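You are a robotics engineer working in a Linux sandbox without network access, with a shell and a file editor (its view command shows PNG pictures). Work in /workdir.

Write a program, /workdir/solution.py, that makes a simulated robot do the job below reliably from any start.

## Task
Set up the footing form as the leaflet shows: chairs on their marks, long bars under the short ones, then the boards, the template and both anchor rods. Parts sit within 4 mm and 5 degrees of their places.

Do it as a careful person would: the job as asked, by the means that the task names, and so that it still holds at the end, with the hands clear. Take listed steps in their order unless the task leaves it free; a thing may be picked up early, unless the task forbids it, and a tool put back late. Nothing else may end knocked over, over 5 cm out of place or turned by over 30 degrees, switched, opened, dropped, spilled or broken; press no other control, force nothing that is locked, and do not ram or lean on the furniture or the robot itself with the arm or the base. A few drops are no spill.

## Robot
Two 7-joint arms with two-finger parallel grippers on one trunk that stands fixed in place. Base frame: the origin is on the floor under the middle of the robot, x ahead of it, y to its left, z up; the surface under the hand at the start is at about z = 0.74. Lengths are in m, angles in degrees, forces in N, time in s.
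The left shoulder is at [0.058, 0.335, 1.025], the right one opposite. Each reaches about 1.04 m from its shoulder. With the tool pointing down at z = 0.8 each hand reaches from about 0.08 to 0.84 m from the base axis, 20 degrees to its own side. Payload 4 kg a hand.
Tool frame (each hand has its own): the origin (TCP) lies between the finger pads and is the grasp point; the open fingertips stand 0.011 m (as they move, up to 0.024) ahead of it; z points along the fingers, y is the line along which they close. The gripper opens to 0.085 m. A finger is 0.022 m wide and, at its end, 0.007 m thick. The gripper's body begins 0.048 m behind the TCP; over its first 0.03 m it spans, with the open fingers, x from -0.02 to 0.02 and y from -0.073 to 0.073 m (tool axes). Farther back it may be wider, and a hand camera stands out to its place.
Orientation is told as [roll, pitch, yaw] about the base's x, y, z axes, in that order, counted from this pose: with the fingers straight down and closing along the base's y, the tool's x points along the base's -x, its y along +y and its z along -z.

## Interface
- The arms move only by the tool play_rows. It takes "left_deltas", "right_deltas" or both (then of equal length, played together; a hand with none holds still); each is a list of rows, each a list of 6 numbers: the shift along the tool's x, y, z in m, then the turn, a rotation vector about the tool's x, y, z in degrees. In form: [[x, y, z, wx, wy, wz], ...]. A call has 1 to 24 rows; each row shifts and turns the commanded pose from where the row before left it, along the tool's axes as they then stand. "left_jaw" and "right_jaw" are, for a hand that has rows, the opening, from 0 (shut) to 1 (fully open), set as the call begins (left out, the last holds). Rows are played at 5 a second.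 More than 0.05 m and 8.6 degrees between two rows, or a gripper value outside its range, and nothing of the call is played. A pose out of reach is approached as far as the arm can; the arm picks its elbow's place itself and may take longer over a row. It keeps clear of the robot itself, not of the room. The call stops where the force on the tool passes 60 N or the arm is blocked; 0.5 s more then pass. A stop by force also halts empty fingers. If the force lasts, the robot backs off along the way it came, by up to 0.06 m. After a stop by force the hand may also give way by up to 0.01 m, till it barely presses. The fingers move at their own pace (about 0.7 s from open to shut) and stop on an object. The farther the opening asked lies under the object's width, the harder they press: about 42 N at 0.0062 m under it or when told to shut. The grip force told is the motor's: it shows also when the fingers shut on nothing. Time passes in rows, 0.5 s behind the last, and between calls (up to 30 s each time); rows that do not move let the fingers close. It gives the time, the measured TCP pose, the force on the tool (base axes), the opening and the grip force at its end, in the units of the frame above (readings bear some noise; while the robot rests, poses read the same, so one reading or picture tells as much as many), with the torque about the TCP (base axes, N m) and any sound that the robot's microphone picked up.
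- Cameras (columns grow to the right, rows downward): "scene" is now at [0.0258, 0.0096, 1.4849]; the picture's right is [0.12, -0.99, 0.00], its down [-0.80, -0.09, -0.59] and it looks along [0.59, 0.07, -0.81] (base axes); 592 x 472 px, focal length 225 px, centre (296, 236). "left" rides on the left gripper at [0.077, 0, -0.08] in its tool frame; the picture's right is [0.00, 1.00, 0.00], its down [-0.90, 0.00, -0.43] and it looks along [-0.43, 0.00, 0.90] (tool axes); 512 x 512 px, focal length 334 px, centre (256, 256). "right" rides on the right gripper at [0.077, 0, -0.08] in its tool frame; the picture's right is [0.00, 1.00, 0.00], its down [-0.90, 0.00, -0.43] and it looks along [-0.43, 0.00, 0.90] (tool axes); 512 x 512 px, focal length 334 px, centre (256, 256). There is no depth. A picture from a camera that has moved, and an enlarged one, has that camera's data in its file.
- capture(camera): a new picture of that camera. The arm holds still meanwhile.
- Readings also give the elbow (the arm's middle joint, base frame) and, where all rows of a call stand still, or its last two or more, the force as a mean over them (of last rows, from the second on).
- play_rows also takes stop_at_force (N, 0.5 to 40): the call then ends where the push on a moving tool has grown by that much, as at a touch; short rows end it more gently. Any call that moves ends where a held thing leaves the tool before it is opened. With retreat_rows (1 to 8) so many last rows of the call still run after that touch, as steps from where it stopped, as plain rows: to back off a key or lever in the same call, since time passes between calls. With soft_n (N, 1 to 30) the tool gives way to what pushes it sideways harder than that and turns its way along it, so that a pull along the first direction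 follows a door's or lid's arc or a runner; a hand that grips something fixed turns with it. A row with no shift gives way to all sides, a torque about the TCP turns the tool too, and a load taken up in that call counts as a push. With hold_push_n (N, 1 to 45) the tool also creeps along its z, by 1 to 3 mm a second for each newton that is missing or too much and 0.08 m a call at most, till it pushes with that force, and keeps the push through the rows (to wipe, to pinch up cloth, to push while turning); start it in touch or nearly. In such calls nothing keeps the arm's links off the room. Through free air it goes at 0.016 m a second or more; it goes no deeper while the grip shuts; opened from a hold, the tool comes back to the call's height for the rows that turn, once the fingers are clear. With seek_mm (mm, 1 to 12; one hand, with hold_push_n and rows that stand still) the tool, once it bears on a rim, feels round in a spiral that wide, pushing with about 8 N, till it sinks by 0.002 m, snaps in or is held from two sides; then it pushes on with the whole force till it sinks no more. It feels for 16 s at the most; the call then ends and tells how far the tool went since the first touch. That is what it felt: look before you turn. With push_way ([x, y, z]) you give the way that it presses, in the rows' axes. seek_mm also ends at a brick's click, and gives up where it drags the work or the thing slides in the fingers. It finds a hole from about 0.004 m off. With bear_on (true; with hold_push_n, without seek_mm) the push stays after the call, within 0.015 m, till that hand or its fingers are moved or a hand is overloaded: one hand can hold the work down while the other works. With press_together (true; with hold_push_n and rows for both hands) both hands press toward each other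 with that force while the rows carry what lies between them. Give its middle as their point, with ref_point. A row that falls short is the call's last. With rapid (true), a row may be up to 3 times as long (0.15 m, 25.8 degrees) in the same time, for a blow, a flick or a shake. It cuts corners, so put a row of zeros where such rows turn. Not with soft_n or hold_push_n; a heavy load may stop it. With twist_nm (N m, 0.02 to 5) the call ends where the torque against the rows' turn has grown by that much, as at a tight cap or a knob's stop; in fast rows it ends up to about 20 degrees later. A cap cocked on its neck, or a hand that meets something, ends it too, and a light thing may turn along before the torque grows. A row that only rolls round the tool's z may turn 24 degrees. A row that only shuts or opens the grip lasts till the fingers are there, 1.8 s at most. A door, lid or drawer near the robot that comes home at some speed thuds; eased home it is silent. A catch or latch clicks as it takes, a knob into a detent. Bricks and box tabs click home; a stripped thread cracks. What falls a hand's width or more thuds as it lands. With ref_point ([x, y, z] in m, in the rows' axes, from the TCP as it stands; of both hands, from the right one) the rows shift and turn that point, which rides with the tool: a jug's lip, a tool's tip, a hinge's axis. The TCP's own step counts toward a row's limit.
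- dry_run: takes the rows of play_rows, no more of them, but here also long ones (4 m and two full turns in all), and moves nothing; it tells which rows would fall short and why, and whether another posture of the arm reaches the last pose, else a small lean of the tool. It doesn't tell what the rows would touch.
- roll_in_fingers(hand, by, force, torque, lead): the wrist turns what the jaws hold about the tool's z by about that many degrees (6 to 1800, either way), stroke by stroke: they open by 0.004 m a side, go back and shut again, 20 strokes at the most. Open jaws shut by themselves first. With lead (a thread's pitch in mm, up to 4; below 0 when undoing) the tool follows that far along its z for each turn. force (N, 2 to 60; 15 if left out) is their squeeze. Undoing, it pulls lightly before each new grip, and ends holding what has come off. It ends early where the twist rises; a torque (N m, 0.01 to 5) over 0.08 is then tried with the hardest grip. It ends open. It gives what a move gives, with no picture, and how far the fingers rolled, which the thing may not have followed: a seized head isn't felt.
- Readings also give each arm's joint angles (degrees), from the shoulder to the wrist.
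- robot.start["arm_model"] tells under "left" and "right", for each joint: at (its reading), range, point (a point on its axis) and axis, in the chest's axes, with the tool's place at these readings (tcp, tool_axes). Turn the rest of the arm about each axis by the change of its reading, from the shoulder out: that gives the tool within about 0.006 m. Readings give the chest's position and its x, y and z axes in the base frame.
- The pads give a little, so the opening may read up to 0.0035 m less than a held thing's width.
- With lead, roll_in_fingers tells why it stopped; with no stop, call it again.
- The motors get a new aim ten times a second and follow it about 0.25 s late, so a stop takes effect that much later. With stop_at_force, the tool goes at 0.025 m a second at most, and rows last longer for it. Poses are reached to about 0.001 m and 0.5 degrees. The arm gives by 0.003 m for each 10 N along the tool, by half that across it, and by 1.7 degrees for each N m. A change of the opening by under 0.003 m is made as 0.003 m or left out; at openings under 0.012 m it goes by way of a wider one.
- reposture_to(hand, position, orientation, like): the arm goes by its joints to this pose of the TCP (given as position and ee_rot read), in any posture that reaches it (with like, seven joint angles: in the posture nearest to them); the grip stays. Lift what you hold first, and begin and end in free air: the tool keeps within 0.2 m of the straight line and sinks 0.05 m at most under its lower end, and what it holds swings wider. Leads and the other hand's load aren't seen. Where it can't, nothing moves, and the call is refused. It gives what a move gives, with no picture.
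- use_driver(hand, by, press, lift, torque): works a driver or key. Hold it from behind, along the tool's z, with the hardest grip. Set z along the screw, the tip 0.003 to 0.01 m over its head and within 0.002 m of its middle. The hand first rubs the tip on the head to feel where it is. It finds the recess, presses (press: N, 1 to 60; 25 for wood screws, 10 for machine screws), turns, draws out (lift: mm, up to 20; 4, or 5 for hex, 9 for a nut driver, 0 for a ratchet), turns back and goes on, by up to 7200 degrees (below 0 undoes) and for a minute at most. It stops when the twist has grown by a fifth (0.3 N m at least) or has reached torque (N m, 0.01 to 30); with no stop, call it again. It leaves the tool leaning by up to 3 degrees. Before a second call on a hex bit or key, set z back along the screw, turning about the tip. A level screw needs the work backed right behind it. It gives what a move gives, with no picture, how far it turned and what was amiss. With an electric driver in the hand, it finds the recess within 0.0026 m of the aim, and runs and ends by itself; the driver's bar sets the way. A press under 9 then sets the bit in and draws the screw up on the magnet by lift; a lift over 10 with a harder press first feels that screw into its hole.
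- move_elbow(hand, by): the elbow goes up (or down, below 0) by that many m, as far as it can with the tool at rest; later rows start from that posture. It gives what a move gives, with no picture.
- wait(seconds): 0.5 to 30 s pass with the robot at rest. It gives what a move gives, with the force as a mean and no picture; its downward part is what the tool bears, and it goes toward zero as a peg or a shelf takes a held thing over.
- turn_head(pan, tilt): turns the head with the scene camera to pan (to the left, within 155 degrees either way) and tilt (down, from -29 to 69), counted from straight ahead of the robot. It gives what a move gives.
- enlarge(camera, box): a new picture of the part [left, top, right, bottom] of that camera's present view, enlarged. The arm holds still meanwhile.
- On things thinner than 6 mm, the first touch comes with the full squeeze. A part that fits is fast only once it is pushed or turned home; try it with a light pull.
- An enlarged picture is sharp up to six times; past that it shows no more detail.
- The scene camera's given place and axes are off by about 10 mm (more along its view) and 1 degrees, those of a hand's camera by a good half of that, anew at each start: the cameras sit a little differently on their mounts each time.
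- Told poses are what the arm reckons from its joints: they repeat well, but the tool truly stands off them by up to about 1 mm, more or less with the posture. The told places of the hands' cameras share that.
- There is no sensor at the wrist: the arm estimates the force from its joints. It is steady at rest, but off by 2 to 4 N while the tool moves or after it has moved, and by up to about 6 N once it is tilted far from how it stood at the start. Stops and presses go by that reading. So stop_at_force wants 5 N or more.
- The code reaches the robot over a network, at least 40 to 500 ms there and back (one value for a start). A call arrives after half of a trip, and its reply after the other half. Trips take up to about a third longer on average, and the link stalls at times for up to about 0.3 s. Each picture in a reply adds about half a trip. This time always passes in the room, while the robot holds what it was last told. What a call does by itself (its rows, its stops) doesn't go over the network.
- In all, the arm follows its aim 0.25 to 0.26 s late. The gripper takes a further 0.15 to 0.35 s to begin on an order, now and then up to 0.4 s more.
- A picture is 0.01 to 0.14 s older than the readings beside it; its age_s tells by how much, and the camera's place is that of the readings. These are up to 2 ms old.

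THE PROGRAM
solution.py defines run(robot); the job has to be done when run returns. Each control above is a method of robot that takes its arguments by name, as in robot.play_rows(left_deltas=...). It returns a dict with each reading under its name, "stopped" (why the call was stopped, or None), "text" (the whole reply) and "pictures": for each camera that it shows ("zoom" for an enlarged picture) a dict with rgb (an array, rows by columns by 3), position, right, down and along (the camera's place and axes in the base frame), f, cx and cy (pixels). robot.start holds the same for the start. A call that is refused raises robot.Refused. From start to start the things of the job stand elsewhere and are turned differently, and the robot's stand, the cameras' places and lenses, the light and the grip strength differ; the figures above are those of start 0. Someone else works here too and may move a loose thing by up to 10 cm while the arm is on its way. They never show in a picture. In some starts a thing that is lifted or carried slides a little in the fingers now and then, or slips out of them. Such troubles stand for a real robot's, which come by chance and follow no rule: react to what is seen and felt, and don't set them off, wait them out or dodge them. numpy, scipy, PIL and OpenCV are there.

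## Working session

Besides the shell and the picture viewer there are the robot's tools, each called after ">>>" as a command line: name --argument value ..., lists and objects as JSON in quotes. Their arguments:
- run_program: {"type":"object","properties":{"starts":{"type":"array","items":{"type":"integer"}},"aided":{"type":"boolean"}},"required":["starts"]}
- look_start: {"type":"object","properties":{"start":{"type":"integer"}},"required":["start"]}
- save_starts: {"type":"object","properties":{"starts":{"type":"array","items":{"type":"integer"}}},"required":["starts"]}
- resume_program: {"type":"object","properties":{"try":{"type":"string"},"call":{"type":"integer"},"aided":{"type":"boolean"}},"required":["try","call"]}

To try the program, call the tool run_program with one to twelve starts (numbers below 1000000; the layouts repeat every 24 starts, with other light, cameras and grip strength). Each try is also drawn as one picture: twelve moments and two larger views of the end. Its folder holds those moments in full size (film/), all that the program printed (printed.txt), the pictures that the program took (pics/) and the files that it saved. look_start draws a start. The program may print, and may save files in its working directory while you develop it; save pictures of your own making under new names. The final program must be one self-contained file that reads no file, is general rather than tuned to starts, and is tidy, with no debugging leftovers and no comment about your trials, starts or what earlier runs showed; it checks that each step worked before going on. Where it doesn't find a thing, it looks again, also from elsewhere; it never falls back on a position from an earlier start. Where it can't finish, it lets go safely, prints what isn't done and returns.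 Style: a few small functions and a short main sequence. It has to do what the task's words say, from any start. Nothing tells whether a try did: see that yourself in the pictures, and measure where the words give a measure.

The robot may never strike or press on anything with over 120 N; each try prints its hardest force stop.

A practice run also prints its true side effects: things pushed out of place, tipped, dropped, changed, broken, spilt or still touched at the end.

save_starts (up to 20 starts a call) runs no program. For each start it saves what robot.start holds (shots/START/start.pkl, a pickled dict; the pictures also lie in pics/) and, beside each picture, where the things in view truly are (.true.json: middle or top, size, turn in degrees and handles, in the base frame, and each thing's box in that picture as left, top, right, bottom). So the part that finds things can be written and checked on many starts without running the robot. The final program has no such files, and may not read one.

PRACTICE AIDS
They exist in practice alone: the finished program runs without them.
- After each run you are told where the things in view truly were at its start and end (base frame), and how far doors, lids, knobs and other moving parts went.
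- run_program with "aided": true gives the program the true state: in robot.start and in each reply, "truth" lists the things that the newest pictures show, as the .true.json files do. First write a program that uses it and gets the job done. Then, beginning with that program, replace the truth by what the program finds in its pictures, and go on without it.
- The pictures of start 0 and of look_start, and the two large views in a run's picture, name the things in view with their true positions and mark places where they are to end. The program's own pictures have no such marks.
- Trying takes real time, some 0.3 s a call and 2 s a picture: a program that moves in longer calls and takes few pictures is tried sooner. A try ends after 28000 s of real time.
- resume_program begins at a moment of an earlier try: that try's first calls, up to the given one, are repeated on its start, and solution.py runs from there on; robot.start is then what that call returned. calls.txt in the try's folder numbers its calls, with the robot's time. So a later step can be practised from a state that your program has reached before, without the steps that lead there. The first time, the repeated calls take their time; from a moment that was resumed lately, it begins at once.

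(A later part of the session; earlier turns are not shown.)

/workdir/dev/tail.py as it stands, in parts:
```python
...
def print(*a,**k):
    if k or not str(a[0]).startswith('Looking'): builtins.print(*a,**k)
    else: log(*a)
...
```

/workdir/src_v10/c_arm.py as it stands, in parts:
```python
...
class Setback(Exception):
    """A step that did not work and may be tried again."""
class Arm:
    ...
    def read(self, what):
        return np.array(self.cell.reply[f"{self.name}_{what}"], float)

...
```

```bash
cd /workdir && cat > dev/logger.py <<'EOF'

# ---- dev: light logger, does not change what the program does
import sys as _sys
_LOG=open('log.txt','w'); _N=[0]; _plain=run
def _stack():
    f,names=_sys._getframe(2),[]
    while f:
        if f.f_code.co_name not in ('g','run','<module>','wrapper'): names.append(f.f_code.co_name)
        f=f.f_back
    return '<'.join(names[:7])
_init=Setback.__init__
def _told(self,*a):
    print('   SETBACK',_N[0],*a,_stack(),file=_LOG,flush=True); _init(self,*a)
Setback.__init__=_told
def run(robot):
    def wrap(name):
        f=getattr(robot,name)
        def g(*a,**k):
            r=f(*a,**k); _N[0]+=1
            if name in ('play_rows','reposture_to','wait'):
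                side='left' if 'left_deltas' in k or k.get('hand')=='left' else 'right'
                snd=[l[:140] for l in r['text'].split('\n') if 'sound' in l or 'thud' in l or 'heard' in l]
                print(_N[0],r.get('time'),name,side,r.get(side+'_position'),r.get(side+'_ee_rot'),'F',r.get(side+'_force'),'open',r.get(side+'_opening'),
                      'limit',k.get('stop_at_force'),'STOP:'+str(r['stopped'])[:220] if r['stopped'] else '',*snd,'|',_stack(),file=_LOG,flush=True)
            return r
        setattr(robot,name,g)
    for n in ('capture','enlarge','play_rows','dry_run','reposture_to','turn_head','wait'): wrap(n)
    _plain(robot)
EOF
cat src/*.py | cmp - sol_027.py && cat sol_027.py dev/logger.py > solution.py && python3 -c "import ast;ast.parse(open('solution.py').read())"; sed -n '330,527p' src/g_work.py; cat src/c_arm.py
```

```text
def form_slots(base):
    """The places of all parts in the leaflet's order; of like parts the farthest comes first."""
    def slots(kind, tolerance, poses, under=()):
        made = [Slot(kind, base @ pose, tolerance) for pose in poses]
        for slot in made:
            slot.supports = [other for other in under if crosses(slot, other)]
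        return sorted(made, key=lambda slot: -slot.pose[0, 3])

    def crosses(*pair):
        a, b = (Thing(slot.kind, inv(base) @ slot.pose).corners[:, :2] for slot in pair)
        return (a.min(0) < b.max(0)).all() and (b.min(0) < a.max(0)).all()

    across, upright = np.pi / 2, (0, -np.pi / 2, 0)
    chairs = slots("chair", 0.0022, [flat(x, y, 0) for x in both(MARK_X) for y in both(MARK_Y)])
    long_bars = slots("long bar", 0.0028, [flat(0, y, SEAT + BAR / 2) for y in both(MARK_Y)], chairs)
    short_bars = slots("short bar", 0.0028, [flat(x, 0, SEAT + 1.5 * BAR, across) for x in both(MARK_X)], chairs)
    short_boards = slots("short board", 0.002, [flat(x, 0, 0, across) for x in both(WALL_X)])
    long_boards = slots("long board", 0.0035, [flat(0, y, 0) for y in both(WALL_Y)], short_boards)
    template = slots("template", 0.003, [flat(0, 0, HIGH)], short_boards)
    rods = slots("rod", 0.0035, [frame((x, 0, HIGH + THICK), upright) for x in both(ROD_HOLE)], template)
    return chairs + long_bars + short_bars + short_boards + long_boards + template + rods


def goals_of(cell, kind):
    return [way for slot in cell.slots if slot.kind == kind for way in ways_to_place(kind, slot.pose)]


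def move_part(cell, part, goals, put):
    """Takes the part and puts it down that way."""
    plan = approach(cell, part, goals)
    with on_trial(cell, plan):
        pick_up(cell, part, plan)
        return plan.arm, put(plan)


def covering(cell, part):
    """The parts that lie over the part, the highest first. A standing rod passes through the template."""
    if part.kind == "rod" and part.pose[2, 0] > 0.7:
        return []
    way = np.vstack([apply(raised(part.pose, height), part.shape.core) for height in np.arange(0.004, 0.13, 0.004)])
    over = [other for other in cell.parts if other is not part and other.distance(way, 0.001).min() < 0]
    return sorted(over, key=lambda other: -other.middle[2])


def astray(cell, part):
    """Whether a loose part has fallen over or lies on the casting board."""
    return part.fallen or cell.base.spans(apply(part.pose, part.shape.core)).any()


def set_aside(cell, part, later=(), waiting=()):
    """Sets the part where it is easy to take, or else first a part that keeps the hand from it.

    One that has fallen over is stood up, or else laid where that can be done.
    """
    waiting = (*waiting, part)
    for other in covering(cell, part):
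        if other not in waiting:
            return set_aside(cell, other, later, waiting)
    stages, around = [goals_of(cell, part.kind)], [*cell.things(but=part), *later]
    for rest in rests(part):
        stages.append(stages[-1] and spare_places(cell, part, rest, stages[-1], around, waiting))
    neighbours = sorted((other for other in cell.parts if other not in waiting and apart(part, other) < 0.12),
                        key=lambda other: apart(part, other) + 0.03 * (other in cell.placed()))
    for count, places in product(range(len(neighbours) + 1), filter(None, stages[1:])):
        others = [other for other in cell.things(but=part) if other not in neighbours[:count]]
        if cost_of(cell, part, places, others) < np.inf:
            if count:
                return set_aside(cell, neighbours[count - 1], later, waiting)
            return move_part(cell, part, places, lambda plan: lay_down(cell, plan.arm, plan.place))
    raise Setback(f"there is no way to move the {part.kind}")


def in_the_way(cell, slot, part):
    """What has to be moved before the part goes into the slot, and the things to come that it has to keep clear of."""
    kinds = [other.kind for other in cell.slots]
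    for other in cell.loose():
        if other is not part and astray(cell, other):
            return other, []
    if part is None and slot.misses < 2:
        return None
    for other in cell.slots[::-1]:
        if other.part and kinds.index(other.kind) > kinds.index(slot.kind):
            return other.part, []
    if part and slot.kind == "short board" and slot.visits <= 4:
        walls = [Thing(other.kind, other.pose) for other in cell.slots if other.kind != "rod" and not other.part]
        for rod in cell.loose():
            if rod.kind == "rod" and cost_of(cell, rod, goals_of(cell, "rod"), cell.things(but=rod) + walls) > 14:
                return rod, walls
    return None


def choose_part(cell, slot, goals):
    """The part that lies at the slot already, or astray, or else is easiest to bring; and the cost of that."""
    parts = [part for part in cell.loose() if part.kind == slot.kind]
    near = [part for part in parts if apart(part, Thing(slot.kind, slot.pose)) < 0.01]
    costs = {part: np.inf if part.fallen or covering(cell, part) else cost_of(cell, part, goals, cell.things(but=part))
             for part in near or [part for part in parts if astray(cell, part)] or parts}
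    return min(costs.items(), key=lambda choice: choice[1], default=(None, np.inf))


def fill(cell, slot):
    """Puts a part in the slot and checks that it sits there, or makes way for that."""
    slot.visits += 1
    if slot.visits % 12 == 0:
        raise Setback(f"the {slot.kind} does not come to sit")
    goal = slot.goal()
    goals = ways_to_place(slot.kind, goal)
    part, cost = choose_part(cell, slot, goals)
    hindrance = in_the_way(cell, slot, part)
    if not (part or hindrance):
        slot.misses += 1
        raise Setback(f"no {slot.kind} is to be seen")
    if hindrance or cost == np.inf:
        set_aside(cell, *hindrance or [part])
        return
    arm, part = move_part(cell, part, goals, lambda plan: insert(cell, plan, slot))
    inspect(cell, arm, part, goal)
    if cell.sits(slot, part) and slot.holds(part, min(slot.tolerance + 0.0005 * slot.tries, 0.0037), 4 * DEG):
        slot.part = part
    slot.tries += 1


# ---------------------------------------------------------------- the job

MOST_SETBACKS = 30


def put_away(cell, arm):
    """Sets the load down in a free place, or where it came from, or else straight down."""
    part, grip, others = arm.carried, arm.plan.grip, cell.things()
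    places = spare_places(cell, part, PATTERNS[part.kind].rest, goals_of(cell, part.kind), others)
    spare = [best_stance(grip, places, strains(arm, grip, places), others, part.moved)] if places else []
    for place in [*spare, arm.plan.pick]:
        with suppress(Setback):
            if place.cost < np.inf and arm.squeezing:
                return lay_down(cell, arm, place)
    if arm.squeezing:
        arm.move(arm.drawn_in(raised(arm.pose, TABLE - arm.carried.corners[:, 2].min())), step=0.005, stop_at_force=7)
        let_go(cell, arm, arm.opening + 0.012)


def empty_hand(cell, arm):
    if arm.load and arm.squeezing:
        put_away(cell, arm)
    if arm.load:
        arm.load = None
        arm.set_jaws(arm.plan.pick.opening)
    cell.park(arm)
    arm.set_jaws(FULL_OPEN)


def look_round(cell):
    """Finds out how things stand."""
    if not cell.base:
        cell.calibrate()
        cell.slots = form_slots(cell.base.pose)
    views = cell.overview()
    try:
        cell.check_base(views)
    except Setback:
        cell.base = None
        raise
    cell.take_stock(views)
    if cell.setbacks < 2 and any(map(cell.missing, PARTS)):
        raise Setback("not all parts are to be seen")


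def build(cell):
    while not all(slot.part for slot in cell.slots):
        fill(cell, next(slot for slot in cell.slots if not slot.part))


def clear_hands(cell):
    for arm in sorted(cell.arms, key=lambda arm: arm.load is None):
        try:
            empty_hand(cell, arm)
        except (Setback, cell.robot.Refused) as setback:
            print(f"The {arm.name} hand is not parked:", setback)


def report(cell):
    done = Counter(part.kind for part in cell.placed())
    undone = [f"{count - done[kind]} x {kind}" for kind, count in PARTS.items() if done[kind] < count]
    print("Not in place: " + ", ".join(undone) if undone else "The form is set up.")


def run(robot):
    cell = Cell(robot)
    while len(cell.placed()) < sum(PARTS.values()) and cell.setbacks < MOST_SETBACKS:
        try:
            look_round(cell)
            build(cell)
        except (Setback, robot.Refused) as setback:
            print("Looking again:", setback)
            cell.setbacks += 1
        clear_hands(cell)
    report(cell)


# ---------------------------------------------------------------- arms

UPPER_ARM, FOREARM, WRIST, REACH, FULL_OPEN = 0.4208, 0.3143, 0.3095, 0.732, 0.085
CAMERA = frame((0.077, 0, -0.08), (0, -25.5 * DEG, 0)) @ flat(0, 0, 0, np.pi / 2)


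class Setback(Exception):
    """A step that did not work and may be tried again."""


class Arm:
    """One arm. Its poses are the told ones, corrected by what its camera has seen."""

    def __init__(self, cell, name):
        self.cell, self.robot, self.name = cell, cell.robot, name
        self.side = 1 if name == "left" else -1
        self.shoulder = np.add(self.robot.start["chest position"], (0.058, 0.335 * self.side, 0))
        self.home = tool_pose((0.45, 0.6 * self.side, 1.04), 0.5 * self.side)
        self.offset, self.camera, self.tint = np.eye(4), CAMERA, 0.0
        self.aim, self.asked = self.told(), FULL_OPEN
        self.load = None  # the part in the fingers, in the tool's frame
        self.grasp = None  # the same, as it was taken or where it last slid to
        self.plan = None  # how it was taken

    def read(self, what):
        return np.array(self.cell.reply[f"{self.name}_{what}"], float)

    def told(self):
        turn = Rotation.from_euler("xyz", self.read("ee_rot"), degrees=True).as_rotvec()
        return frame(self.read("position"), turn) @ np.diag([-1., 1, -1, 1])

    @property
    def pose(self):
        return self.offset @ self.told()

    @property
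    def opening(self):
        return min(round(float(self.read("opening")), 3), FULL_OPEN)

    @property
    def squeezing(self):
        return self.read("opening") > self.asked + 0.0015

    @property
    def holding(self):
        """Whether the fingers have stopped at the width of the part."""
        width = self.plan.grip.width
        return (self.asked + width) / 2 < self.read("opening") < width + 0.003

    @property
    def carried(self):
        return self.load.moved(self.pose @ self.load.pose)

    @property
    def wound(self):
        """Whether the joints have drifted far from the plain posture with the elbow up."""
        joints = self.read("joint angles")
        return min(joints[[1, 5]]) < 0 or abs(joints[[2, 4]]).max() > 75

    def span(self, tools):
        """From the shoulder to the wrist."""
        return tools[..., :3, 3] - WRIST * tools[..., :3, 2] - self.shoulder

    def twist(self, tools):
        """About how far the last joint stands from the middle of its range."""
        span = self.span(tools)
        return wrap(heading_and_lean(tools)[0] - np.arctan2(span[..., 1], span[..., 0]))

    def strain(self, tools):
        """How awkward each pose is with the elbow up; infinite out of reach."""
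        length, along = norm(self.span(tools), axis=-1), unit(self.span(tools))
        cosine = np.clip((FOREARM ** 2 + length ** 2 - UPPER_ARM ** 2) / (2 * FOREARM * length), -1, 1)[..., None]
        forearm = cosine * along - np.sqrt(1 - cosine ** 2) * unit((0, 0, 1) - along[..., 2:] * along)
        bend = np.arccos(np.clip((forearm * tools[..., :3, 2]).sum(-1), -1, 1)) / DEG
        stoop = np.arccos(np.clip((self.span(tools) - FOREARM * forearm)[..., 2] / UPPER_ARM, -1, 1)) / DEG
        twist = abs(self.twist(tools)) / DEG
        strain = (np.maximum(abs(length - 0.52) - 0.14, 0) / 0.04) ** 2 + (twist / 100) ** 4 \
            + (np.maximum(abs(bend - 55) - 35, 0) / 15) ** 2 + (np.maximum(22 - stoop, 0) / 10) ** 2
        return np.where((length > 0.28) & (length < REACH) & (bend < 112) & (twist < 140), strain, np.inf)

    def drawn_in(self, tool):
        """The pose, moved toward the shoulder on its level if it is out of reach."""
        span = self.span(tool)
        excess = norm(span[:2]) - np.sqrt(max(REACH ** 2 - span[2] ** 2, 0.01))
        return frame(np.r_[-max(excess, 0) * unit(span[:2]), 0]) @ tool

    def between(self, a, b, step=0.045, turn=7.5 * DEG):
        """Poses on the straight way from a to b that keep the last joint inside its range."""
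        (heading, lean), (goal_heading, goal_lean) = heading_and_lean(a), heading_and_lean(b)
        swing = wrap(goal_heading - heading)
        swing += 2 * np.pi * round((self.twist(b) - self.twist(a) - swing) / (2 * np.pi))
        count = max(norm(b[:3, 3] - a[:3, 3]) / step, (abs(swing) + norm(goal_lean - lean)) / turn, 1)
        return [tool_pose(a[:3, 3] + t * (b[:3, 3] - a[:3, 3]), heading + t * swing, lean + t * (goal_lean - lean))
                for t in np.linspace(0, 1, int(np.ceil(count - 0.02)) + 1)[1:]]

    def rows(self, goals, **sizes):
        """The told poses on the way through the goals, and the rows that lead there."""
        poses = [self.aim]
        for goal in goals:
            poses += self.between(poses[-1], inv(self.offset) @ goal, **sizes)
        steps = [inv(a) @ b for a, b in zip(poses, poses[1:])]
        return poses[1:], [np.r_[step[:3, 3], turn_of(step) / DEG].tolist() for step in steps]

    def play(self, rows, aim, **options):
        """Tells whether the rows led to the aim. Rows add up on the commanded pose, so that is kept track of."""
        reply = self.cell.reply = self.robot.play_rows(**{f"{self.name}_deltas": rows}, **options)
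        distance, angle = gap(aim, self.told())
        if reply["stopped"] or "out of reach" in reply["text"]:
            self.aim = self.told()
        else:
            self.aim = aim if options else part_way(aim, self.told(), 0.3 if distance < 0.003 else 1)
        return not reply["stopped"] and distance < 0.008 and angle < 4 * DEG

    def move(self, *goals, step=0.045, **options):
        """Goes through the goals; tells whether it got there."""
        poses, rows = self.rows(goals, step=step)
        return all(self.play(rows[i:i + 24], poses[i:i + 24][-1], **options) for i in range(0, len(rows), 24))

    def set_jaws(self, opening):
        self.asked = float(np.clip(opening, 0, FULL_OPEN))
        self.play([[0.0] * 6] * 2, self.aim, **{f"{self.name}_jaw": self.asked / FULL_OPEN})

    def can_follow(self, goals):
        rows = self.rows(goals, step=0.5, turn=45 * DEG)[1]
        return "fall short" not in self.robot.dry_run(**{f"{self.name}_deltas": rows[:24]})["text"]

    def reposture(self, tool):
        """Goes by the joints to the pose, with the elbow up and the wrist unwound."""
        told = inv(self.offset) @ tool
        angles = Rotation.from_matrix(told[:3, :3] @ np.diag([-1, 1, -1])).as_euler("xyz", degrees=True)
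        bearing = np.arctan2(*self.span(told)[1::-1])
        like = [-self.side * bearing / DEG, 25, 0, 85, 0, 60, -self.side * self.twist(told) / DEG]
        self.cell.reply = self.robot.reposture_to(hand=self.name, position=told[:3, 3].tolist(),
                                                  orientation=angles.tolist(), like=[float(a) for a in like])
        self.aim = self.told()

    def solids(self):
        """The gripper and the links, as they stand."""
        things = [Thing("hand", self.pose, gripper_shape(self.opening))]
        joints = [self.shoulder, self.read("elbow"), self.shoulder + self.span(self.pose)]
        for a, b in zip(joints, joints[1:]):
            link = Shape()
            link.cylinder(-0.05, norm(b - a) + 0.05, 0.06)
            axis = np.cross((1, 0, 0), b - a)
            things.append(Thing("link", frame(a, unit(axis) * np.arctan2(norm(axis), (b - a)[0])), link))
        return things

    def viewpoint(self, target, distance, twist, lean, aside):
        """The tool pose from which the camera looks at the target from that far."""
        bearing = np.arctan2(*(target - self.shoulder)[1::-1])
        tool = tool_pose((0, 0, 0), bearing + twist, lean * direction(bearing + aside))
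        return frame(target - apply(tool @ CAMERA, (0, 0, distance))) @ tool


@lru_cache(None)
def hand_points(*openings):
    """Points on the gripper at these openings, and the room that each wants on top of the least."""
    points = np.unique(np.vstack([gripper_shape(opening).skin for opening in openings]), axis=0)
    return points, np.interp(-points[:, 2], (0.015, 0.05, 0.1, 0.3), (0, 0.003, 0.006, 0.02))


def clearance(points, margins, things, limit):
    """The least room between the points, less their margins, and the things, up to the limit."""
    margins = np.broadcast_to(margins, len(points))
    extents = np.reshape([thing.extent for thing in things], (-1, 2, 3))
    low = points[:, 2] - margins - limit < extents[:, 1, 2].max(initial=0)
    columns, margins = points[low].T.copy(), margins[low]
    box = (columns - margins).min(1, initial=np.inf) - limit, (columns + margins).max(1, initial=-np.inf) + limit
    for i in np.nonzero(((extents[:, 0] < box[1]) & (extents[:, 1] > box[0])).all(1))[0]:
        reach = limit + margins
        near = ((columns + reach > extents[i, 0, :, None]) & (columns - reach < extents[i, 1, :, None])).all(0)
        if near.any() and limit >= 0:
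            limit = min(limit, (things[i].distance(columns.T[near], reach[near].max()) - margins[near]).min() + 1e-9)
    return limit
```

>>> run_program --starts '[190,168,171,172,176,179,180,184,189,191]' --aided true

```text
start 190: the program ran to its end; ended at 919 s after 657 calls; force stops 0; side effects: none; picture: runs/029_start190/film.png
truly, at the start (base frame, m): casting board middle [0.648, 0.046, 0.753], turned 0.0 degrees; bar chair middle [0.593, -0.458, 0.77], turned -70.0 degrees; bar chair middle [0.801, -0.215, 0.77], turned 73.0 degrees; bar chair middle [0.513, -0.431, 0.77], turned -50.0 degrees; bar chair middle [0.844, -0.435, 0.77], turned -53.0 degrees; long rebar middle [0.58, -0.173, 0.759], turned -3.0 degrees; long rebar middle [0.576, -0.257, 0.759], turned -3.0 degrees; short rebar middle [0.438, -0.168, 0.746], turned 89.0 degrees; short rebar middle [0.574, -0.299, 0.759], turned -3.0 degrees; short form board middle [0.606, 0.272, 0.792], turned -3.0 degrees; short form board middle [0.652, 0.326, 0.792], turned 1.0 degrees; long form board middle [0.651, 0.376, 0.784], turned -2.0 degrees; long form board middle [0.643, 0.434, 0.784], turned -5.0 degrees; anchor template middle [0.625, 0.595, 0.749], turned -171.0 degrees; anchor rod middle [0.703, -0.433, 0.753], turned -2.0 degrees; anchor rod middle [0.778, -0.286, 0.753], turned 5.0 degrees
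truly, at the end (base frame, m): casting board middle [0.648, 0.046, 0.753], turned 0.0 degrees; bar chair middle [0.723, -0.004, 0.782], turned -90.0 degrees; bar chair middle [0.722, 0.096, 0.782], turned 90.0 degrees; bar chair middle [0.573, 0.096, 0.782], turned 0.0 degrees; bar chair middle [0.573, -0.003, 0.782], turned -90.0 degrees; long rebar middle [0.648, -0.003, 0.788], turned 0.0 degrees; long rebar middle [0.649, 0.095, 0.788], turned 0.0 degrees; short rebar middle [0.723, 0.045, 0.801], turned 90.0 degrees; short rebar middle [0.573, 0.047, 0.801], turned 90.0 degrees; short form board middle [0.785, 0.046, 0.804], turned -90.0 degrees; short form board middle [0.512, 0.046, 0.804], turned -90.0 degrees; long form board middle [0.649, 0.157, 0.796], turned 0.0 degrees; long form board middle [0.648, -0.065, 0.796], turned 0.0 degrees; anchor template middle [0.649, 0.046, 0.85], turned 180.0 degrees; anchor rod middle [0.613, 0.047, 0.837], turned -160.0 degrees; anchor rod middle [0.684, 0.046, 0.837], turned -164.0 degrees
Looking again: the chair sits so in the fingers that its place is out of reach
The form is set up.

start 168: the program ran to its end; ended at 995 s after 698 calls; force stops 0; side effects: none; picture: runs/029_start168/film.png
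truly, at the start (base frame, m): casting board middle [0.63, 0.11, 0.753], turned -92.0 degrees; bar chair middle [0.474, -0.285, 0.77], turned -23.0 degrees; bar chair middle [0.594, -0.378, 0.77], turned -84.0 degrees; bar chair middle [0.646, -0.458, 0.77], turned 108.0 degrees; bar chair middle [0.852, -0.188, 0.77], turned 54.0 degrees; long rebar middle [0.585, -0.132, 0.759], turned 0.0 degrees; long rebar middle [0.585, -0.216, 0.759], turned 0.0 degrees; short rebar middle [0.585, -0.174, 0.759], turned 0.0 degrees; short rebar middle [0.718, -0.359, 0.746], turned 105.0 degrees; short form board middle [0.654, 0.333, 0.792], turned -1.0 degrees; short form board middle [0.64, 0.384, 0.792], turned -1.0 degrees; long form board middle [0.645, 0.429, 0.784], turned 3.0 degrees; long form board middle [0.627, 0.475, 0.784], turned 0.0 degrees; anchor template middle [0.651, 0.589, 0.749], turned 156.0 degrees; anchor rod middle [0.83, 0.051, 0.753], turned 9.0 degrees; anchor rod middle [0.801, -0.406, 0.753], turned -20.0 degrees
truly, at the end (base frame, m): casting board middle [0.63, 0.11, 0.753], turned -92.0 degrees; bar chair middle [0.682, 0.183, 0.782], turned -2.0 degrees; bar chair middle [0.677, 0.033, 0.782], turned -92.0 degrees; bar chair middle [0.582, 0.187, 0.782], turned 179.0 degrees; bar chair middle [0.577, 0.037, 0.782], turned -2.0 degrees; long rebar middle [0.58, 0.112, 0.788], turned 88.0 degrees; long rebar middle [0.68, 0.109, 0.788], turned 88.0 degrees; short rebar middle [0.634, 0.185, 0.801], turned -2.0 degrees; short rebar middle [0.628, 0.035, 0.801], turned 177.0 degrees; short form board middle [0.635, 0.247, 0.804], turned -2.0 degrees; short form board middle [0.626, -0.026, 0.804], turned -2.0 degrees; long form board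 middle [0.741, 0.107, 0.796], turned -92.0 degrees; long form board middle [0.519, 0.114, 0.797], turned -92.0 degrees; anchor template middle [0.63, 0.11, 0.85], turned 88.0 degrees; anchor rod middle [0.632, 0.145, 0.837], turned -61.0 degrees; anchor rod middle [0.629, 0.076, 0.837], turned 52.0 degrees
Looking again: the left arm did not get there
The form is set up.

start 171: the program ran to its end; ended at 1158 s after 744 calls; force stops 0; side effects: none; picture: runs/029_start171/film.png
truly, at the start (base frame, m): casting board middle [0.641, -0.043, 0.753], turned -87.0 degrees; bar chair middle [0.824, -0.541, 0.77], turned -112.0 degrees; bar chair middle [0.859, -0.339, 0.77], turned 24.0 degrees; bar chair middle [0.478, -0.508, 0.77], turned -110.0 degrees; bar chair middle [0.664, -0.508, 0.77], turned -27.0 degrees; long rebar middle [0.609, -0.279, 0.759], turned -1.0 degrees; long rebar middle [0.445, -0.236, 0.746], turned -90.0 degrees; short rebar middle [0.608, -0.321, 0.759], turned -1.0 degrees; short rebar middle [0.922, -0.523, 0.746], turned -115.0 degrees; short form board middle [0.682, 0.184, 0.792], turned 2.0 degrees; short form board middle [0.743, 0.231, 0.792], turned -3.0 degrees; long form board middle [0.753, 0.284, 0.784], turned 0.0 degrees; long form board middle [0.627, 0.324, 0.784], turned -1.0 degrees; anchor template middle [0.691, 0.495, 0.749], turned 7.0 degrees; anchor rod middle [0.549, -0.522, 0.753], turned -117.0 degrees; anchor rod middle [0.679, -0.432, 0.753], turned 139.0 degrees
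truly, at the end (base frame, m): casting board middle [0.641, -0.043, 0.753], turned -87.0 degrees; bar chair middle [0.687, 0.034, 0.782], turned -87.0 degrees; bar chair middle [0.596, -0.12, 0.782], turned 3.0 degrees; bar chair middle [0.587, 0.029, 0.782], turned 3.0 degrees; bar chair middle [0.695, -0.115, 0.782], turned 3.0 degrees; long rebar middle [0.592, -0.046, 0.788], turned 93.0 degrees; long rebar middle [0.692, -0.04, 0.788], turned -87.0 degrees; short rebar middle [0.646, -0.118, 0.801], turned 3.0 degrees; short rebar middle [0.637, 0.031, 0.801], turned -177.0 degrees; short form board middle [0.648, -0.18, 0.804], turned 3.0 degrees; short form board middle [0.633, 0.093, 0.804], turned 3.0 degrees; long form board middle [0.53, -0.05, 0.796], turned -87.0 degrees; long form board middle [0.752, -0.037, 0.796], turned -87.0 degrees; anchor template middle [0.64, -0.043, 0.85], turned -87.0 degrees; anchor rod middle [0.638, -0.008, 0.837], turned 169.0 degrees; anchor rod middle [0.642, -0.078, 0.837], turned 72.0 degrees
Looking again: the fingers did not close on the short bar
Looking again: the right arm did not get there
The form is set up.

start 172: the program ran to its end; ended at 1410 s after 809 calls; force stops 0; side effects: none; picture: runs/029_start172/film.png
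truly, at the start (base frame, m): casting board middle [0.611, 0.017, 0.753], turned -90.0 degrees; bar chair middle [0.584, -0.433, 0.77], turned -85.0 degrees; bar chair middle [0.461, -0.39, 0.77], turned 134.0 degrees; bar chair middle [0.505, -0.466, 0.77], turned 128.0 degrees; bar chair middle [0.748, -0.506, 0.77], turned 44.0 degrees; long rebar middle [0.606, -0.224, 0.759], turned -4.0 degrees; long rebar middle [0.6, -0.308, 0.759], turned -4.0 degrees; short rebar middle [0.603, -0.266, 0.759], turned -4.0 degrees; short rebar middle [0.596, -0.35, 0.759], turned -4.0 degrees; short form board middle [0.654, 0.237, 0.792], turned 2.0 degrees; short form board middle [0.64, 0.28, 0.792], turned 0.0 degrees; long form board middle [0.762, 0.328, 0.784], turned 2.0 degrees; long form board middle [0.631, 0.376, 0.784], turned 0.0 degrees; anchor template middle [0.672, 0.481, 0.749], turned 16.0 degrees; anchor rod middle [0.866, -0.349, 0.753], turned -66.0 degrees; anchor rod middle [0.836, -0.433, 0.753], turned 4.0 degrees
truly, at the end (base frame, m): casting board middle [0.611, 0.017, 0.753], turned -90.0 degrees; bar chair middle [0.66, 0.092, 0.782], turned -90.0 degrees; bar chair middle [0.562, -0.058, 0.782], turned -180.0 degrees; bar chair middle [0.66, -0.058, 0.782], turned 180.0 degrees; bar chair middle [0.561, 0.092, 0.782], turned 90.0 degrees; long rebar middle [0.561, 0.017, 0.788], turned 91.0 degrees; long rebar middle [0.661, 0.018, 0.788], turned 90.0 degrees; short rebar middle [0.612, 0.092, 0.801], turned 0.0 degrees; short rebar middle [0.612, -0.057, 0.801], turned 0.0 degrees; short form board middle [0.61, -0.12, 0.805], turned 0.0 degrees; short form board middle [0.611, 0.153, 0.805], turned 0.0 degrees; long form board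 middle [0.5, 0.017, 0.796], turned -90.0 degrees; long form board middle [0.722, 0.017, 0.796], turned -90.0 degrees; anchor template middle [0.61, 0.017, 0.851], turned -90.0 degrees; anchor rod middle [0.61, -0.017, 0.838], turned 24.0 degrees; anchor rod middle [0.611, 0.052, 0.838], turned 91.0 degrees
Looking again: the chair is not where it should be
Looking again: the right arm did not get there
The form is set up.

start 176: the program ran to its end; ended at 1096 s after 704 calls; force stops 0; side effects: none; picture: runs/029_start176/film.png
truly, at the start (base frame, m): casting board middle [0.676, 0.105, 0.753], turned -86.0 degrees; bar chair middle [0.511, -0.377, 0.77], turned -18.0 degrees; bar chair middle [0.711, -0.304, 0.77], turned -164.0 degrees; bar chair middle [0.688, -0.412, 0.77], turned -3.0 degrees; bar chair middle [0.869, -0.191, 0.77], turned -88.0 degrees; long rebar middle [0.596, -0.137, 0.759], turned -5.0 degrees; long rebar middle [0.588, -0.221, 0.759], turned -5.0 degrees; short rebar middle [0.592, -0.179, 0.759], turned -5.0 degrees; short rebar middle [0.584, -0.263, 0.759], turned -5.0 degrees; short form board middle [0.616, 0.34, 0.792], turned -1.0 degrees; short form board middle [0.64, 0.38, 0.792], turned 0.0 degrees; long form board middle [0.664, 0.431, 0.784], turned -4.0 degrees; long form board middle [0.64, 0.48, 0.784], turned 0.0 degrees; anchor template middle [0.695, 0.572, 0.749], turned -175.0 degrees; anchor rod middle [0.828, -0.279, 0.753], turned 117.0 degrees; anchor rod middle [0.603, -0.414, 0.753], turned 56.0 degrees
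truly, at the end (base frame, m): casting board middle [0.676, 0.105, 0.753], turned -86.0 degrees; bar chair middle [0.631, 0.028, 0.782], turned 3.0 degrees; bar chair middle [0.731, 0.034, 0.782], turned -177.0 degrees; bar chair middle [0.721, 0.184, 0.782], turned 4.0 degrees; bar chair middle [0.622, 0.177, 0.782], turned -87.0 degrees; long rebar middle [0.627, 0.102, 0.788], turned -86.0 degrees; long rebar middle [0.726, 0.108, 0.788], turned -86.0 degrees; short rebar middle [0.682, 0.031, 0.801], turned 4.0 degrees; short rebar middle [0.673, 0.18, 0.801], turned 4.0 degrees; short form board middle [0.685, -0.031, 0.804], turned 3.0 degrees; short form board middle [0.668, 0.242, 0.804], turned 3.0 degrees; long form board middle [0.566, 0.099, 0.796], turned -86.0 degrees; long form board middle [0.788, 0.112, 0.796], turned -86.0 degrees; anchor template middle [0.678, 0.105, 0.85], turned 94.0 degrees; anchor rod middle [0.676, 0.14, 0.837], turned 7.0 degrees; anchor rod middle [0.68, 0.07, 0.837], turned 1.0 degrees
Looking again: the right arm did not get there
The form is set up.

start 179: the program ran to its end; ended at 933 s after 656 calls; force stops 0; side effects: none; picture: runs/029_start179/film.png
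truly, at the start (base frame, m): casting board middle [0.642, 0.109, 0.753], turned -93.0 degrees; bar chair middle [0.515, -0.359, 0.77], turned -87.0 degrees; bar chair middle [0.68, -0.415, 0.77], turned -178.0 degrees; bar chair middle [0.639, -0.349, 0.77], turned -36.0 degrees; bar chair middle [0.854, -0.305, 0.77], turned 173.0 degrees; long rebar middle [0.574, -0.128, 0.759], turned 4.0 degrees; long rebar middle [0.461, -0.324, 0.746], turned -85.0 degrees; short rebar middle [0.577, -0.169, 0.759], turned 4.0 degrees; short rebar middle [0.583, -0.253, 0.759], turned 4.0 degrees; short form board middle [0.62, 0.334, 0.792], turned 1.0 degrees; short form board middle [0.636, 0.381, 0.792], turned 2.0 degrees; long form board middle [0.655, 0.434, 0.784], turned -3.0 degrees; long form board middle [0.64, 0.48, 0.784], turned 0.0 degrees; anchor template middle [0.674, 0.553, 0.749], turned 7.0 degrees; anchor rod middle [0.547, -0.417, 0.753], turned 171.0 degrees; anchor rod middle [0.741, -0.363, 0.753], turned 10.0 degrees
truly, at the end (base frame, m): casting board middle [0.642, 0.109, 0.753], turned -93.0 degrees; bar chair middle [0.588, 0.037, 0.782], turned -93.0 degrees; bar chair middle [0.689, 0.032, 0.782], turned 177.0 degrees; bar chair middle [0.696, 0.182, 0.782], turned -3.0 degrees; bar chair middle [0.596, 0.187, 0.782], turned -93.0 degrees; long rebar middle [0.592, 0.113, 0.788], turned 87.0 degrees; long rebar middle [0.693, 0.107, 0.788], turned -93.0 degrees; short rebar middle [0.646, 0.184, 0.801], turned -3.0 degrees; short rebar middle [0.639, 0.035, 0.801], turned -3.0 degrees; short form board middle [0.635, -0.027, 0.804], turned -3.0 degrees; short form board middle [0.648, 0.245, 0.804], turned -3.0 degrees; long form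 board middle [0.753, 0.104, 0.796], turned -93.0 degrees; long form board middle [0.531, 0.114, 0.797], turned -93.0 degrees; anchor template middle [0.641, 0.109, 0.85], turned -93.0 degrees; anchor rod middle [0.643, 0.144, 0.837], turned 19.0 degrees; anchor rod middle [0.64, 0.074, 0.837], turned 59.0 degrees
Looking again: the long bar did not come up
The form is set up.

start 180: the program ran to its end; ended at 845 s after 587 calls; force stops 0; side effects: none; picture: runs/029_start180/film.png
truly, at the start (base frame, m): casting board middle [0.621, 0.11, 0.753], turned -89.0 degrees; bar chair middle [0.457, -0.315, 0.77], turned -75.0 degrees; bar chair middle [0.484, -0.404, 0.77], turned -16.0 degrees; bar chair middle [0.696, -0.432, 0.77], turned 78.0 degrees; bar chair middle [0.701, -0.34, 0.77], turned 162.0 degrees; long rebar middle [0.579, -0.134, 0.759], turned 10.0 degrees; long rebar middle [0.593, -0.216, 0.759], turned 10.0 degrees; short rebar middle [0.87, -0.146, 0.746], turned 58.0 degrees; short rebar middle [0.6, -0.258, 0.759], turned 10.0 degrees; short form board middle [0.636, 0.336, 0.792], turned 0.0 degrees; short form board middle [0.649, 0.386, 0.792], turned 5.0 degrees; long form board middle [0.726, 0.438, 0.784], turned 0.0 degrees; long form board middle [0.646, 0.482, 0.784], turned 2.0 degrees; anchor template middle [0.777, 0.562, 0.749], turned -177.0 degrees; anchor rod middle [0.637, -0.453, 0.754], turned -51.0 degrees; anchor rod middle [0.564, -0.391, 0.753], turned 71.0 degrees
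truly, at the end (base frame, m): casting board middle [0.621, 0.11, 0.753], turned -89.0 degrees; bar chair middle [0.671, 0.185, 0.782], turned 0.0 degrees; bar chair middle [0.571, 0.185, 0.782], turned -90.0 degrees; bar chair middle [0.572, 0.035, 0.782], turned 91.0 degrees; bar chair middle [0.67, 0.036, 0.782], turned 180.0 degrees; long rebar middle [0.571, 0.11, 0.788], turned 91.0 degrees; long rebar middle [0.671, 0.111, 0.788], turned 90.0 degrees; short rebar middle [0.621, 0.184, 0.801], turned 0.0 degrees; short rebar middle [0.621, 0.037, 0.801], turned 1.0 degrees; short form board middle [0.619, 0.246, 0.804], turned 0.0 degrees; short form board middle [0.622, -0.027, 0.804], turned 0.0 degrees; long form board middle [0.731, 0.11, 0.796], turned -89.0 degrees; long form board middle [0.51, 0.109, 0.796], turned -89.0 degrees; anchor template middle [0.62, 0.11, 0.85], turned 91.0 degrees; anchor rod middle [0.62, 0.146, 0.837], turned 87.0 degrees; anchor rod middle [0.622, 0.076, 0.837], turned -8.0 degrees
The form is set up.

start 184: the program ran to its end; ended at 1847 s after 1033 calls; force stops 0; side effects: none; picture: runs/029_start184/film.png
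truly, at the start (base frame, m): casting board middle [0.636, 0.053, 0.753], turned -86.0 degrees; bar chair middle [0.764, -0.484, 0.77], turned -164.0 degrees; bar chair middle [0.911, -0.405, 0.77], turned 17.0 degrees; bar chair middle [0.551, -0.432, 0.77], turned -166.0 degrees; bar chair middle [0.63, -0.467, 0.77], turned 148.0 degrees; long rebar middle [0.567, -0.188, 0.759], turned -7.0 degrees; long rebar middle [0.557, -0.272, 0.759], turned -7.0 degrees; short rebar middle [0.675, -0.391, 0.746], turned -10.0 degrees; short rebar middle [0.552, -0.313, 0.759], turned -7.0 degrees; short form board middle [0.632, 0.289, 0.792], turned -3.0 degrees; short form board middle [0.629, 0.333, 0.792], turned -1.0 degrees; long form board middle [0.756, 0.376, 0.784], turned 2.0 degrees; long form board middle [0.64, 0.43, 0.784], turned 0.0 degrees; anchor template middle [0.678, 0.589, 0.749], turned 34.0 degrees; anchor rod middle [0.82, -0.387, 0.753], turned -116.0 degrees; anchor rod middle [0.833, -0.45, 0.753], turned 96.0 degrees
truly, at the end (base frame, m): casting board middle [0.636, 0.053, 0.753], turned -86.0 degrees; bar chair middle [0.68, 0.133, 0.782], turned -176.0 degrees; bar chair middle [0.58, 0.124, 0.782], turned 5.0 degrees; bar chair middle [0.592, -0.025, 0.782], turned -176.0 degrees; bar chair middle [0.691, -0.017, 0.782], turned -176.0 degrees; long rebar middle [0.586, 0.05, 0.788], turned 94.0 degrees; long rebar middle [0.685, 0.057, 0.788], turned -86.0 degrees; short rebar middle [0.642, -0.022, 0.801], turned 4.0 degrees; short rebar middle [0.631, 0.129, 0.801], turned 5.0 degrees; short form board middle [0.646, -0.082, 0.804], turned 4.0 degrees; short form board middle [0.627, 0.19, 0.804], turned 4.0 degrees; long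 form board middle [0.526, 0.046, 0.796], turned -86.0 degrees; long form board middle [0.747, 0.061, 0.796], turned -86.0 degrees; anchor template middle [0.637, 0.054, 0.85], turned -86.0 degrees; anchor rod middle [0.64, 0.019, 0.837], turned -175.0 degrees; anchor rod middle [0.634, 0.089, 0.837], turned -24.0 degrees
Looking again: the right arm did not get there
Looking again: the short board seems to have been pushed from its place
Looking again: the right arm did not get there
The form is set up.

start 189: the program ran to its end; ended at 1363 s after 866 calls; force stops 0; side effects: none; picture: runs/029_start189/film.png
truly, at the start (base frame, m): casting board middle [0.628, 0.049, 0.753], turned -92.0 degrees; bar chair middle [0.53, -0.437, 0.77], turned 88.0 degrees; bar chair middle [0.557, -0.378, 0.77], turned -84.0 degrees; bar chair middle [0.729, -0.372, 0.77], turned -108.0 degrees; bar chair middle [0.915, -0.278, 0.77], turned 30.0 degrees; long rebar middle [0.57, -0.187, 0.759], turned 0.0 degrees; long rebar middle [0.768, -0.427, 0.746], turned -3.0 degrees; short rebar middle [0.57, -0.229, 0.759], turned 0.0 degrees; short rebar middle [0.57, -0.313, 0.759], turned 0.0 degrees; short form board middle [0.631, 0.291, 0.792], turned 2.0 degrees; short form board middle [0.63, 0.342, 0.792], turned 3.0 degrees; long form board middle [0.651, 0.388, 0.784], turned 1.0 degrees; long form board middle [0.64, 0.43, 0.784], turned 0.0 degrees; anchor template middle [0.683, 0.52, 0.749], turned 176.0 degrees; anchor rod middle [0.586, -0.454, 0.753], turned 27.0 degrees; anchor rod middle [0.813, -0.223, 0.753], turned 175.0 degrees
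truly, at the end (base frame, m): casting board middle [0.628, 0.049, 0.753], turned -92.0 degrees; bar chair middle [0.58, 0.126, 0.782], turned 88.0 degrees; bar chair middle [0.676, -0.027, 0.782], turned -2.0 degrees; bar chair middle [0.682, 0.123, 0.782], turned -92.0 degrees; bar chair middle [0.578, -0.023, 0.782], turned -2.0 degrees; long rebar middle [0.58, 0.051, 0.788], turned 89.0 degrees; long rebar middle [0.678, 0.047, 0.788], turned 88.0 degrees; short rebar middle [0.627, -0.025, 0.801], turned -2.0 degrees; short rebar middle [0.632, 0.125, 0.801], turned -2.0 degrees; short form board middle [0.632, 0.185, 0.804], turned -2.0 degrees; short form board middle [0.624, -0.088, 0.804], turned -2.0 degrees; long form board middle [0.517, 0.053, 0.796], turned -92.0 degrees; long form board middle [0.739, 0.045, 0.796], turned -92.0 degrees; anchor template middle [0.628, 0.049, 0.85], turned 88.0 degrees; anchor rod middle [0.626, 0.014, 0.837], turned 58.0 degrees; anchor rod middle [0.63, 0.084, 0.837], turned 142.0 degrees
Looking again: the long bar did not come up
Looking again: the right arm did not get there
Looking again: the long board did not come up
The form is set up.

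start 191: the program ran to its end; ended at 978 s after 640 calls; force stops 0; side effects: none; picture: runs/029_start191/film.png
truly, at the start (base frame, m): casting board middle [0.626, 0.061, 0.753], turned -88.0 degrees; bar chair middle [0.909, -0.322, 0.77], turned 27.0 degrees; bar chair middle [0.581, -0.419, 0.77], turned 19.0 degrees; bar chair middle [0.755, -0.352, 0.77], turned -165.0 degrees; bar chair middle [0.777, -0.45, 0.77], turned 4.0 degrees; long rebar middle [0.594, -0.188, 0.759], turned 3.0 degrees; long rebar middle [0.598, -0.272, 0.759], turned 3.0 degrees; short rebar middle [0.596, -0.23, 0.759], turned 3.0 degrees; short rebar middle [0.6, -0.314, 0.759], turned 3.0 degrees; short form board middle [0.587, 0.283, 0.792], turned -1.0 degrees; short form board middle [0.695, 0.336, 0.792], turned -1.0 degrees; long form board middle [0.623, 0.392, 0.784], turned -1.0 degrees; long form board middle [0.64, 0.43, 0.784], turned 0.0 degrees; anchor template middle [0.698, 0.517, 0.749], turned -174.0 degrees; anchor rod middle [0.816, -0.246, 0.753], turned 177.0 degrees; anchor rod middle [0.821, -0.153, 0.753], turned 69.0 degrees
truly, at the end (base frame, m): casting board middle [0.626, 0.061, 0.753], turned -88.0 degrees; bar chair middle [0.574, 0.135, 0.782], turned 2.0 degrees; bar chair middle [0.578, -0.014, 0.782], turned 2.0 degrees; bar chair middle [0.673, 0.138, 0.782], turned -178.0 degrees; bar chair middle [0.678, -0.012, 0.782], turned 2.0 degrees; long rebar middle [0.576, 0.06, 0.788], turned 92.0 degrees; long rebar middle [0.675, 0.063, 0.788], turned 92.0 degrees; short rebar middle [0.629, -0.014, 0.801], turned 1.0 degrees; short rebar middle [0.624, 0.137, 0.801], turned 2.0 degrees; short form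 board middle [0.621, 0.198, 0.804], turned 2.0 degrees; short form board middle [0.63, -0.075, 0.804], turned 2.0 degrees; long form board middle [0.515, 0.057, 0.796], turned -88.0 degrees; long form board middle [0.737, 0.066, 0.796], turned -88.0 degrees; anchor template middle [0.626, 0.062, 0.85], turned 92.0 degrees; anchor rod middle [0.628, 0.026, 0.837], turned -34.0 degrees; anchor rod middle [0.624, 0.098, 0.837], turned 39.0 degrees
The form is set up.
```

```bash
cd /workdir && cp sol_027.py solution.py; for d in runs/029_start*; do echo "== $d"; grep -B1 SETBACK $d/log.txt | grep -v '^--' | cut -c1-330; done
```

```text
== runs/029_start168
474 660.0 play_rows left [0.6252, 0.4762, 0.9668] [0.1, 15.0, 179.5] F [1.0, -0.5, 0.3] open 0.0112 limit None STOP:stopped in row 3 (left hand): the held thing left the tool; the commanded pose is now the measured one | play<<genexpr><move<travel<insert<<lambda><move_part
   SETBACK 474 the left arm did not get there travel<insert<<lambda><move_part<fill<build<_run_code
== runs/029_start171
304 459.7 play_rows right [0.9178, -0.5285, 0.8272] [0.7, 45.5, -151.3] F [2.6, 0.1, -4.6] open 0.0851 limit None  | play<set_jaws<let_go<pick_up<move_part<fill<build
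   SETBACK 304 the fingers did not close on the short bar pick_up<move_part<fill<build<_run_code<_run_module_as_main
381 623.5 play_rows right [0.934, -0.5246, 0.9013] [1.7, 55.7, -148.1] F [2.1, -0.3, 0.8] open 0.0127 limit None  | play<<genexpr><move<travel<insert<<lambda><move_part
   SETBACK 381 the right arm did not get there travel<insert<<lambda><move_part<fill<build<_run_code
382 627.5 play_rows right [0.7002, -0.5367, 0.89] [-1.4, 54.8, -135.9] F [2.1, -1.7, -5.8] open 0.0127 limit None  | play<<genexpr><move<travel<lay_down<put_away<empty_hand
   SETBACK 382 the right arm did not get there travel<lay_down<put_away<empty_hand<clear_hands<_run_code<_run_module_as_main
384 631.6 play_rows right [0.9292, -0.5249, 0.7889] [-0.7, 54.9, -150.4] F [1.8, 0.1, -6.3] open 0.0127 limit None  | play<<genexpr><move<travel<lay_down<put_away<empty_hand
   SETBACK 384 the right arm did not get there travel<lay_down<put_away<empty_hand<clear_hands<_run_code<_run_module_as_main
== runs/029_start172
85 177.3 play_rows right [0.746, -0.5046, 0.8165] [0.2, 25.1, 133.7] F [1.0, -0.4, -0.6] open 0.0851 limit None  | play<<genexpr><move<travel<approach<move_part<fill
   SETBACK 86 the chair is not where it should be recheck<look_closely<approach<move_part<fill<build<_run_code
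662 1069.8 play_rows right [0.5992, -0.1695, 1.0065] [38.7, -9.4, -105.0] F [0.4, -1.5, -2.0] open 0.0126 limit None  | play<<genexpr><move<travel<insert<<lambda><move_part
   SETBACK 662 the right arm did not get there travel<insert<<lambda><move_part<fill<build<_run_code
== runs/029_start176
591 859.2 play_rows right [0.7014, -0.2578, 1.0046] [13.6, 29.5, 125.4] F [0.7, 1.9, -2.0] open 0.0047 limit None STOP:stopped in row 6 (right hand): the held thing left the tool; the commanded pose is now the measured one heard: thud | play<<genexpr><move<travel<insert<<lambda><move_part
   SETBACK 591 the right arm did not get there travel<insert<<lambda><move_part<fill<build<_run_code
== runs/029_start179
214 306.1 play_rows left [0.4606, -0.3215, 0.7988] [0.2, 25.0, 94.7] F [-0.2, -0.7, 0.3] open 0.0044 limit None STOP:stopped in row 1 (left hand): the held thing left the tool; the commanded pose is now the measured one | play<<genexpr><move<pick_up<move_part<fill<build
   SETBACK 214 the long bar did not come up pick_up<move_part<fill<build<_run_code<_run_module_as_main
== runs/029_start180
== runs/029_start184
313 542.9 play_rows right [0.6401, -0.038, 0.883] [0.4, 14.8, -176.4] F [-2.3, -0.7, -0.8] open 0.0035 limit None STOP:stopped in row 9 (right hand): the held thing left the tool; the commanded pose is now the measured one | play<<genexpr><move<travel<insert<<lambda><move_part
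   SETBACK 313 the right arm did not get there travel<insert<<lambda><move_part<fill<build<_run_code
591 1017.4 play_rows left [0.5227, 0.0528, 0.9421] [0.6, 19.4, 94.3] F [-0.2, 1.2, -3.4] open 0.0187 limit None  | play<<genexpr><move<insert<<lambda><move_part<fill
   SETBACK 593 the short board seems to have been pushed from its place check_seats<insert<<lambda><move_part<fill<build<_run_code
922 1581.3 play_rows right [0.7012, -0.3228, 0.9034] [0.3, 40.4, -89.5] F [-1.5, 1.8, 1.7] open 0.004 limit None STOP:stopped in row 3 (right hand): the held thing left the tool; the commanded pose is now the measured one | play<<genexpr><move<travel<insert<<lambda><move_part
   SETBACK 922 the right arm did not get there travel<insert<<lambda><move_part<fill<build<_run_code
== runs/029_start189
251 381.6 play_rows right [0.5692, -0.1921, 0.8114] [-10.4, 14.9, 176.9] F [1.3, 1.2, -1.5] open 0.0053 limit None STOP:stopped in row 1 (right hand): the held thing left the tool; the commanded pose is now the measured one | play<<genexpr><move<pick_up<move_part<fill<build
   SETBACK 251 the long bar did not come up pick_up<move_part<fill<build<_run_code<_run_module_as_main
362 564.3 play_rows right [0.5993, -0.0397, 0.8783] [0.3, 15.2, 178.7] F [-0.1, -0.6, -1.5] open 0.0044 limit None STOP:stopped in row 5 (right hand): the held thing left the tool; the commanded pose is now the measured one heard: thud | play<<genexpr><move<travel<insert<<lambda><move_part
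   SETBACK 362 the right arm did not get there travel<insert<<lambda><move_part<fill<build<_run_code
632 984.8 play_rows left [0.6347, 0.4305, 0.9023] [-0.1, 24.7, -179.9] F [1.7, -2.4, -1.0] open 0.0103 limit None STOP:stopped in row 4 (left hand): the held thing left the tool; the commanded pose is now the measured one | play<<genexpr><move<pick_up<move_part<fill<build
   SETBACK 632 the long board did not come up pick_up<move_part<fill<build<_run_code<_run_module_as_main
== runs/029_start190
95 163.7 play_rows right [0.7219, 0.096, 0.832] [0.1, 35.5, 178.9] F [2.9, -1.3, 4.9] open 0.0267 limit None  | play<<genexpr><move<travel<insert<<lambda><move_part
   SETBACK 97 the chair sits so in the fingers that its place is out of reach line_up<insert<<lambda><move_part<fill<build<_run_code
== runs/029_start191
```

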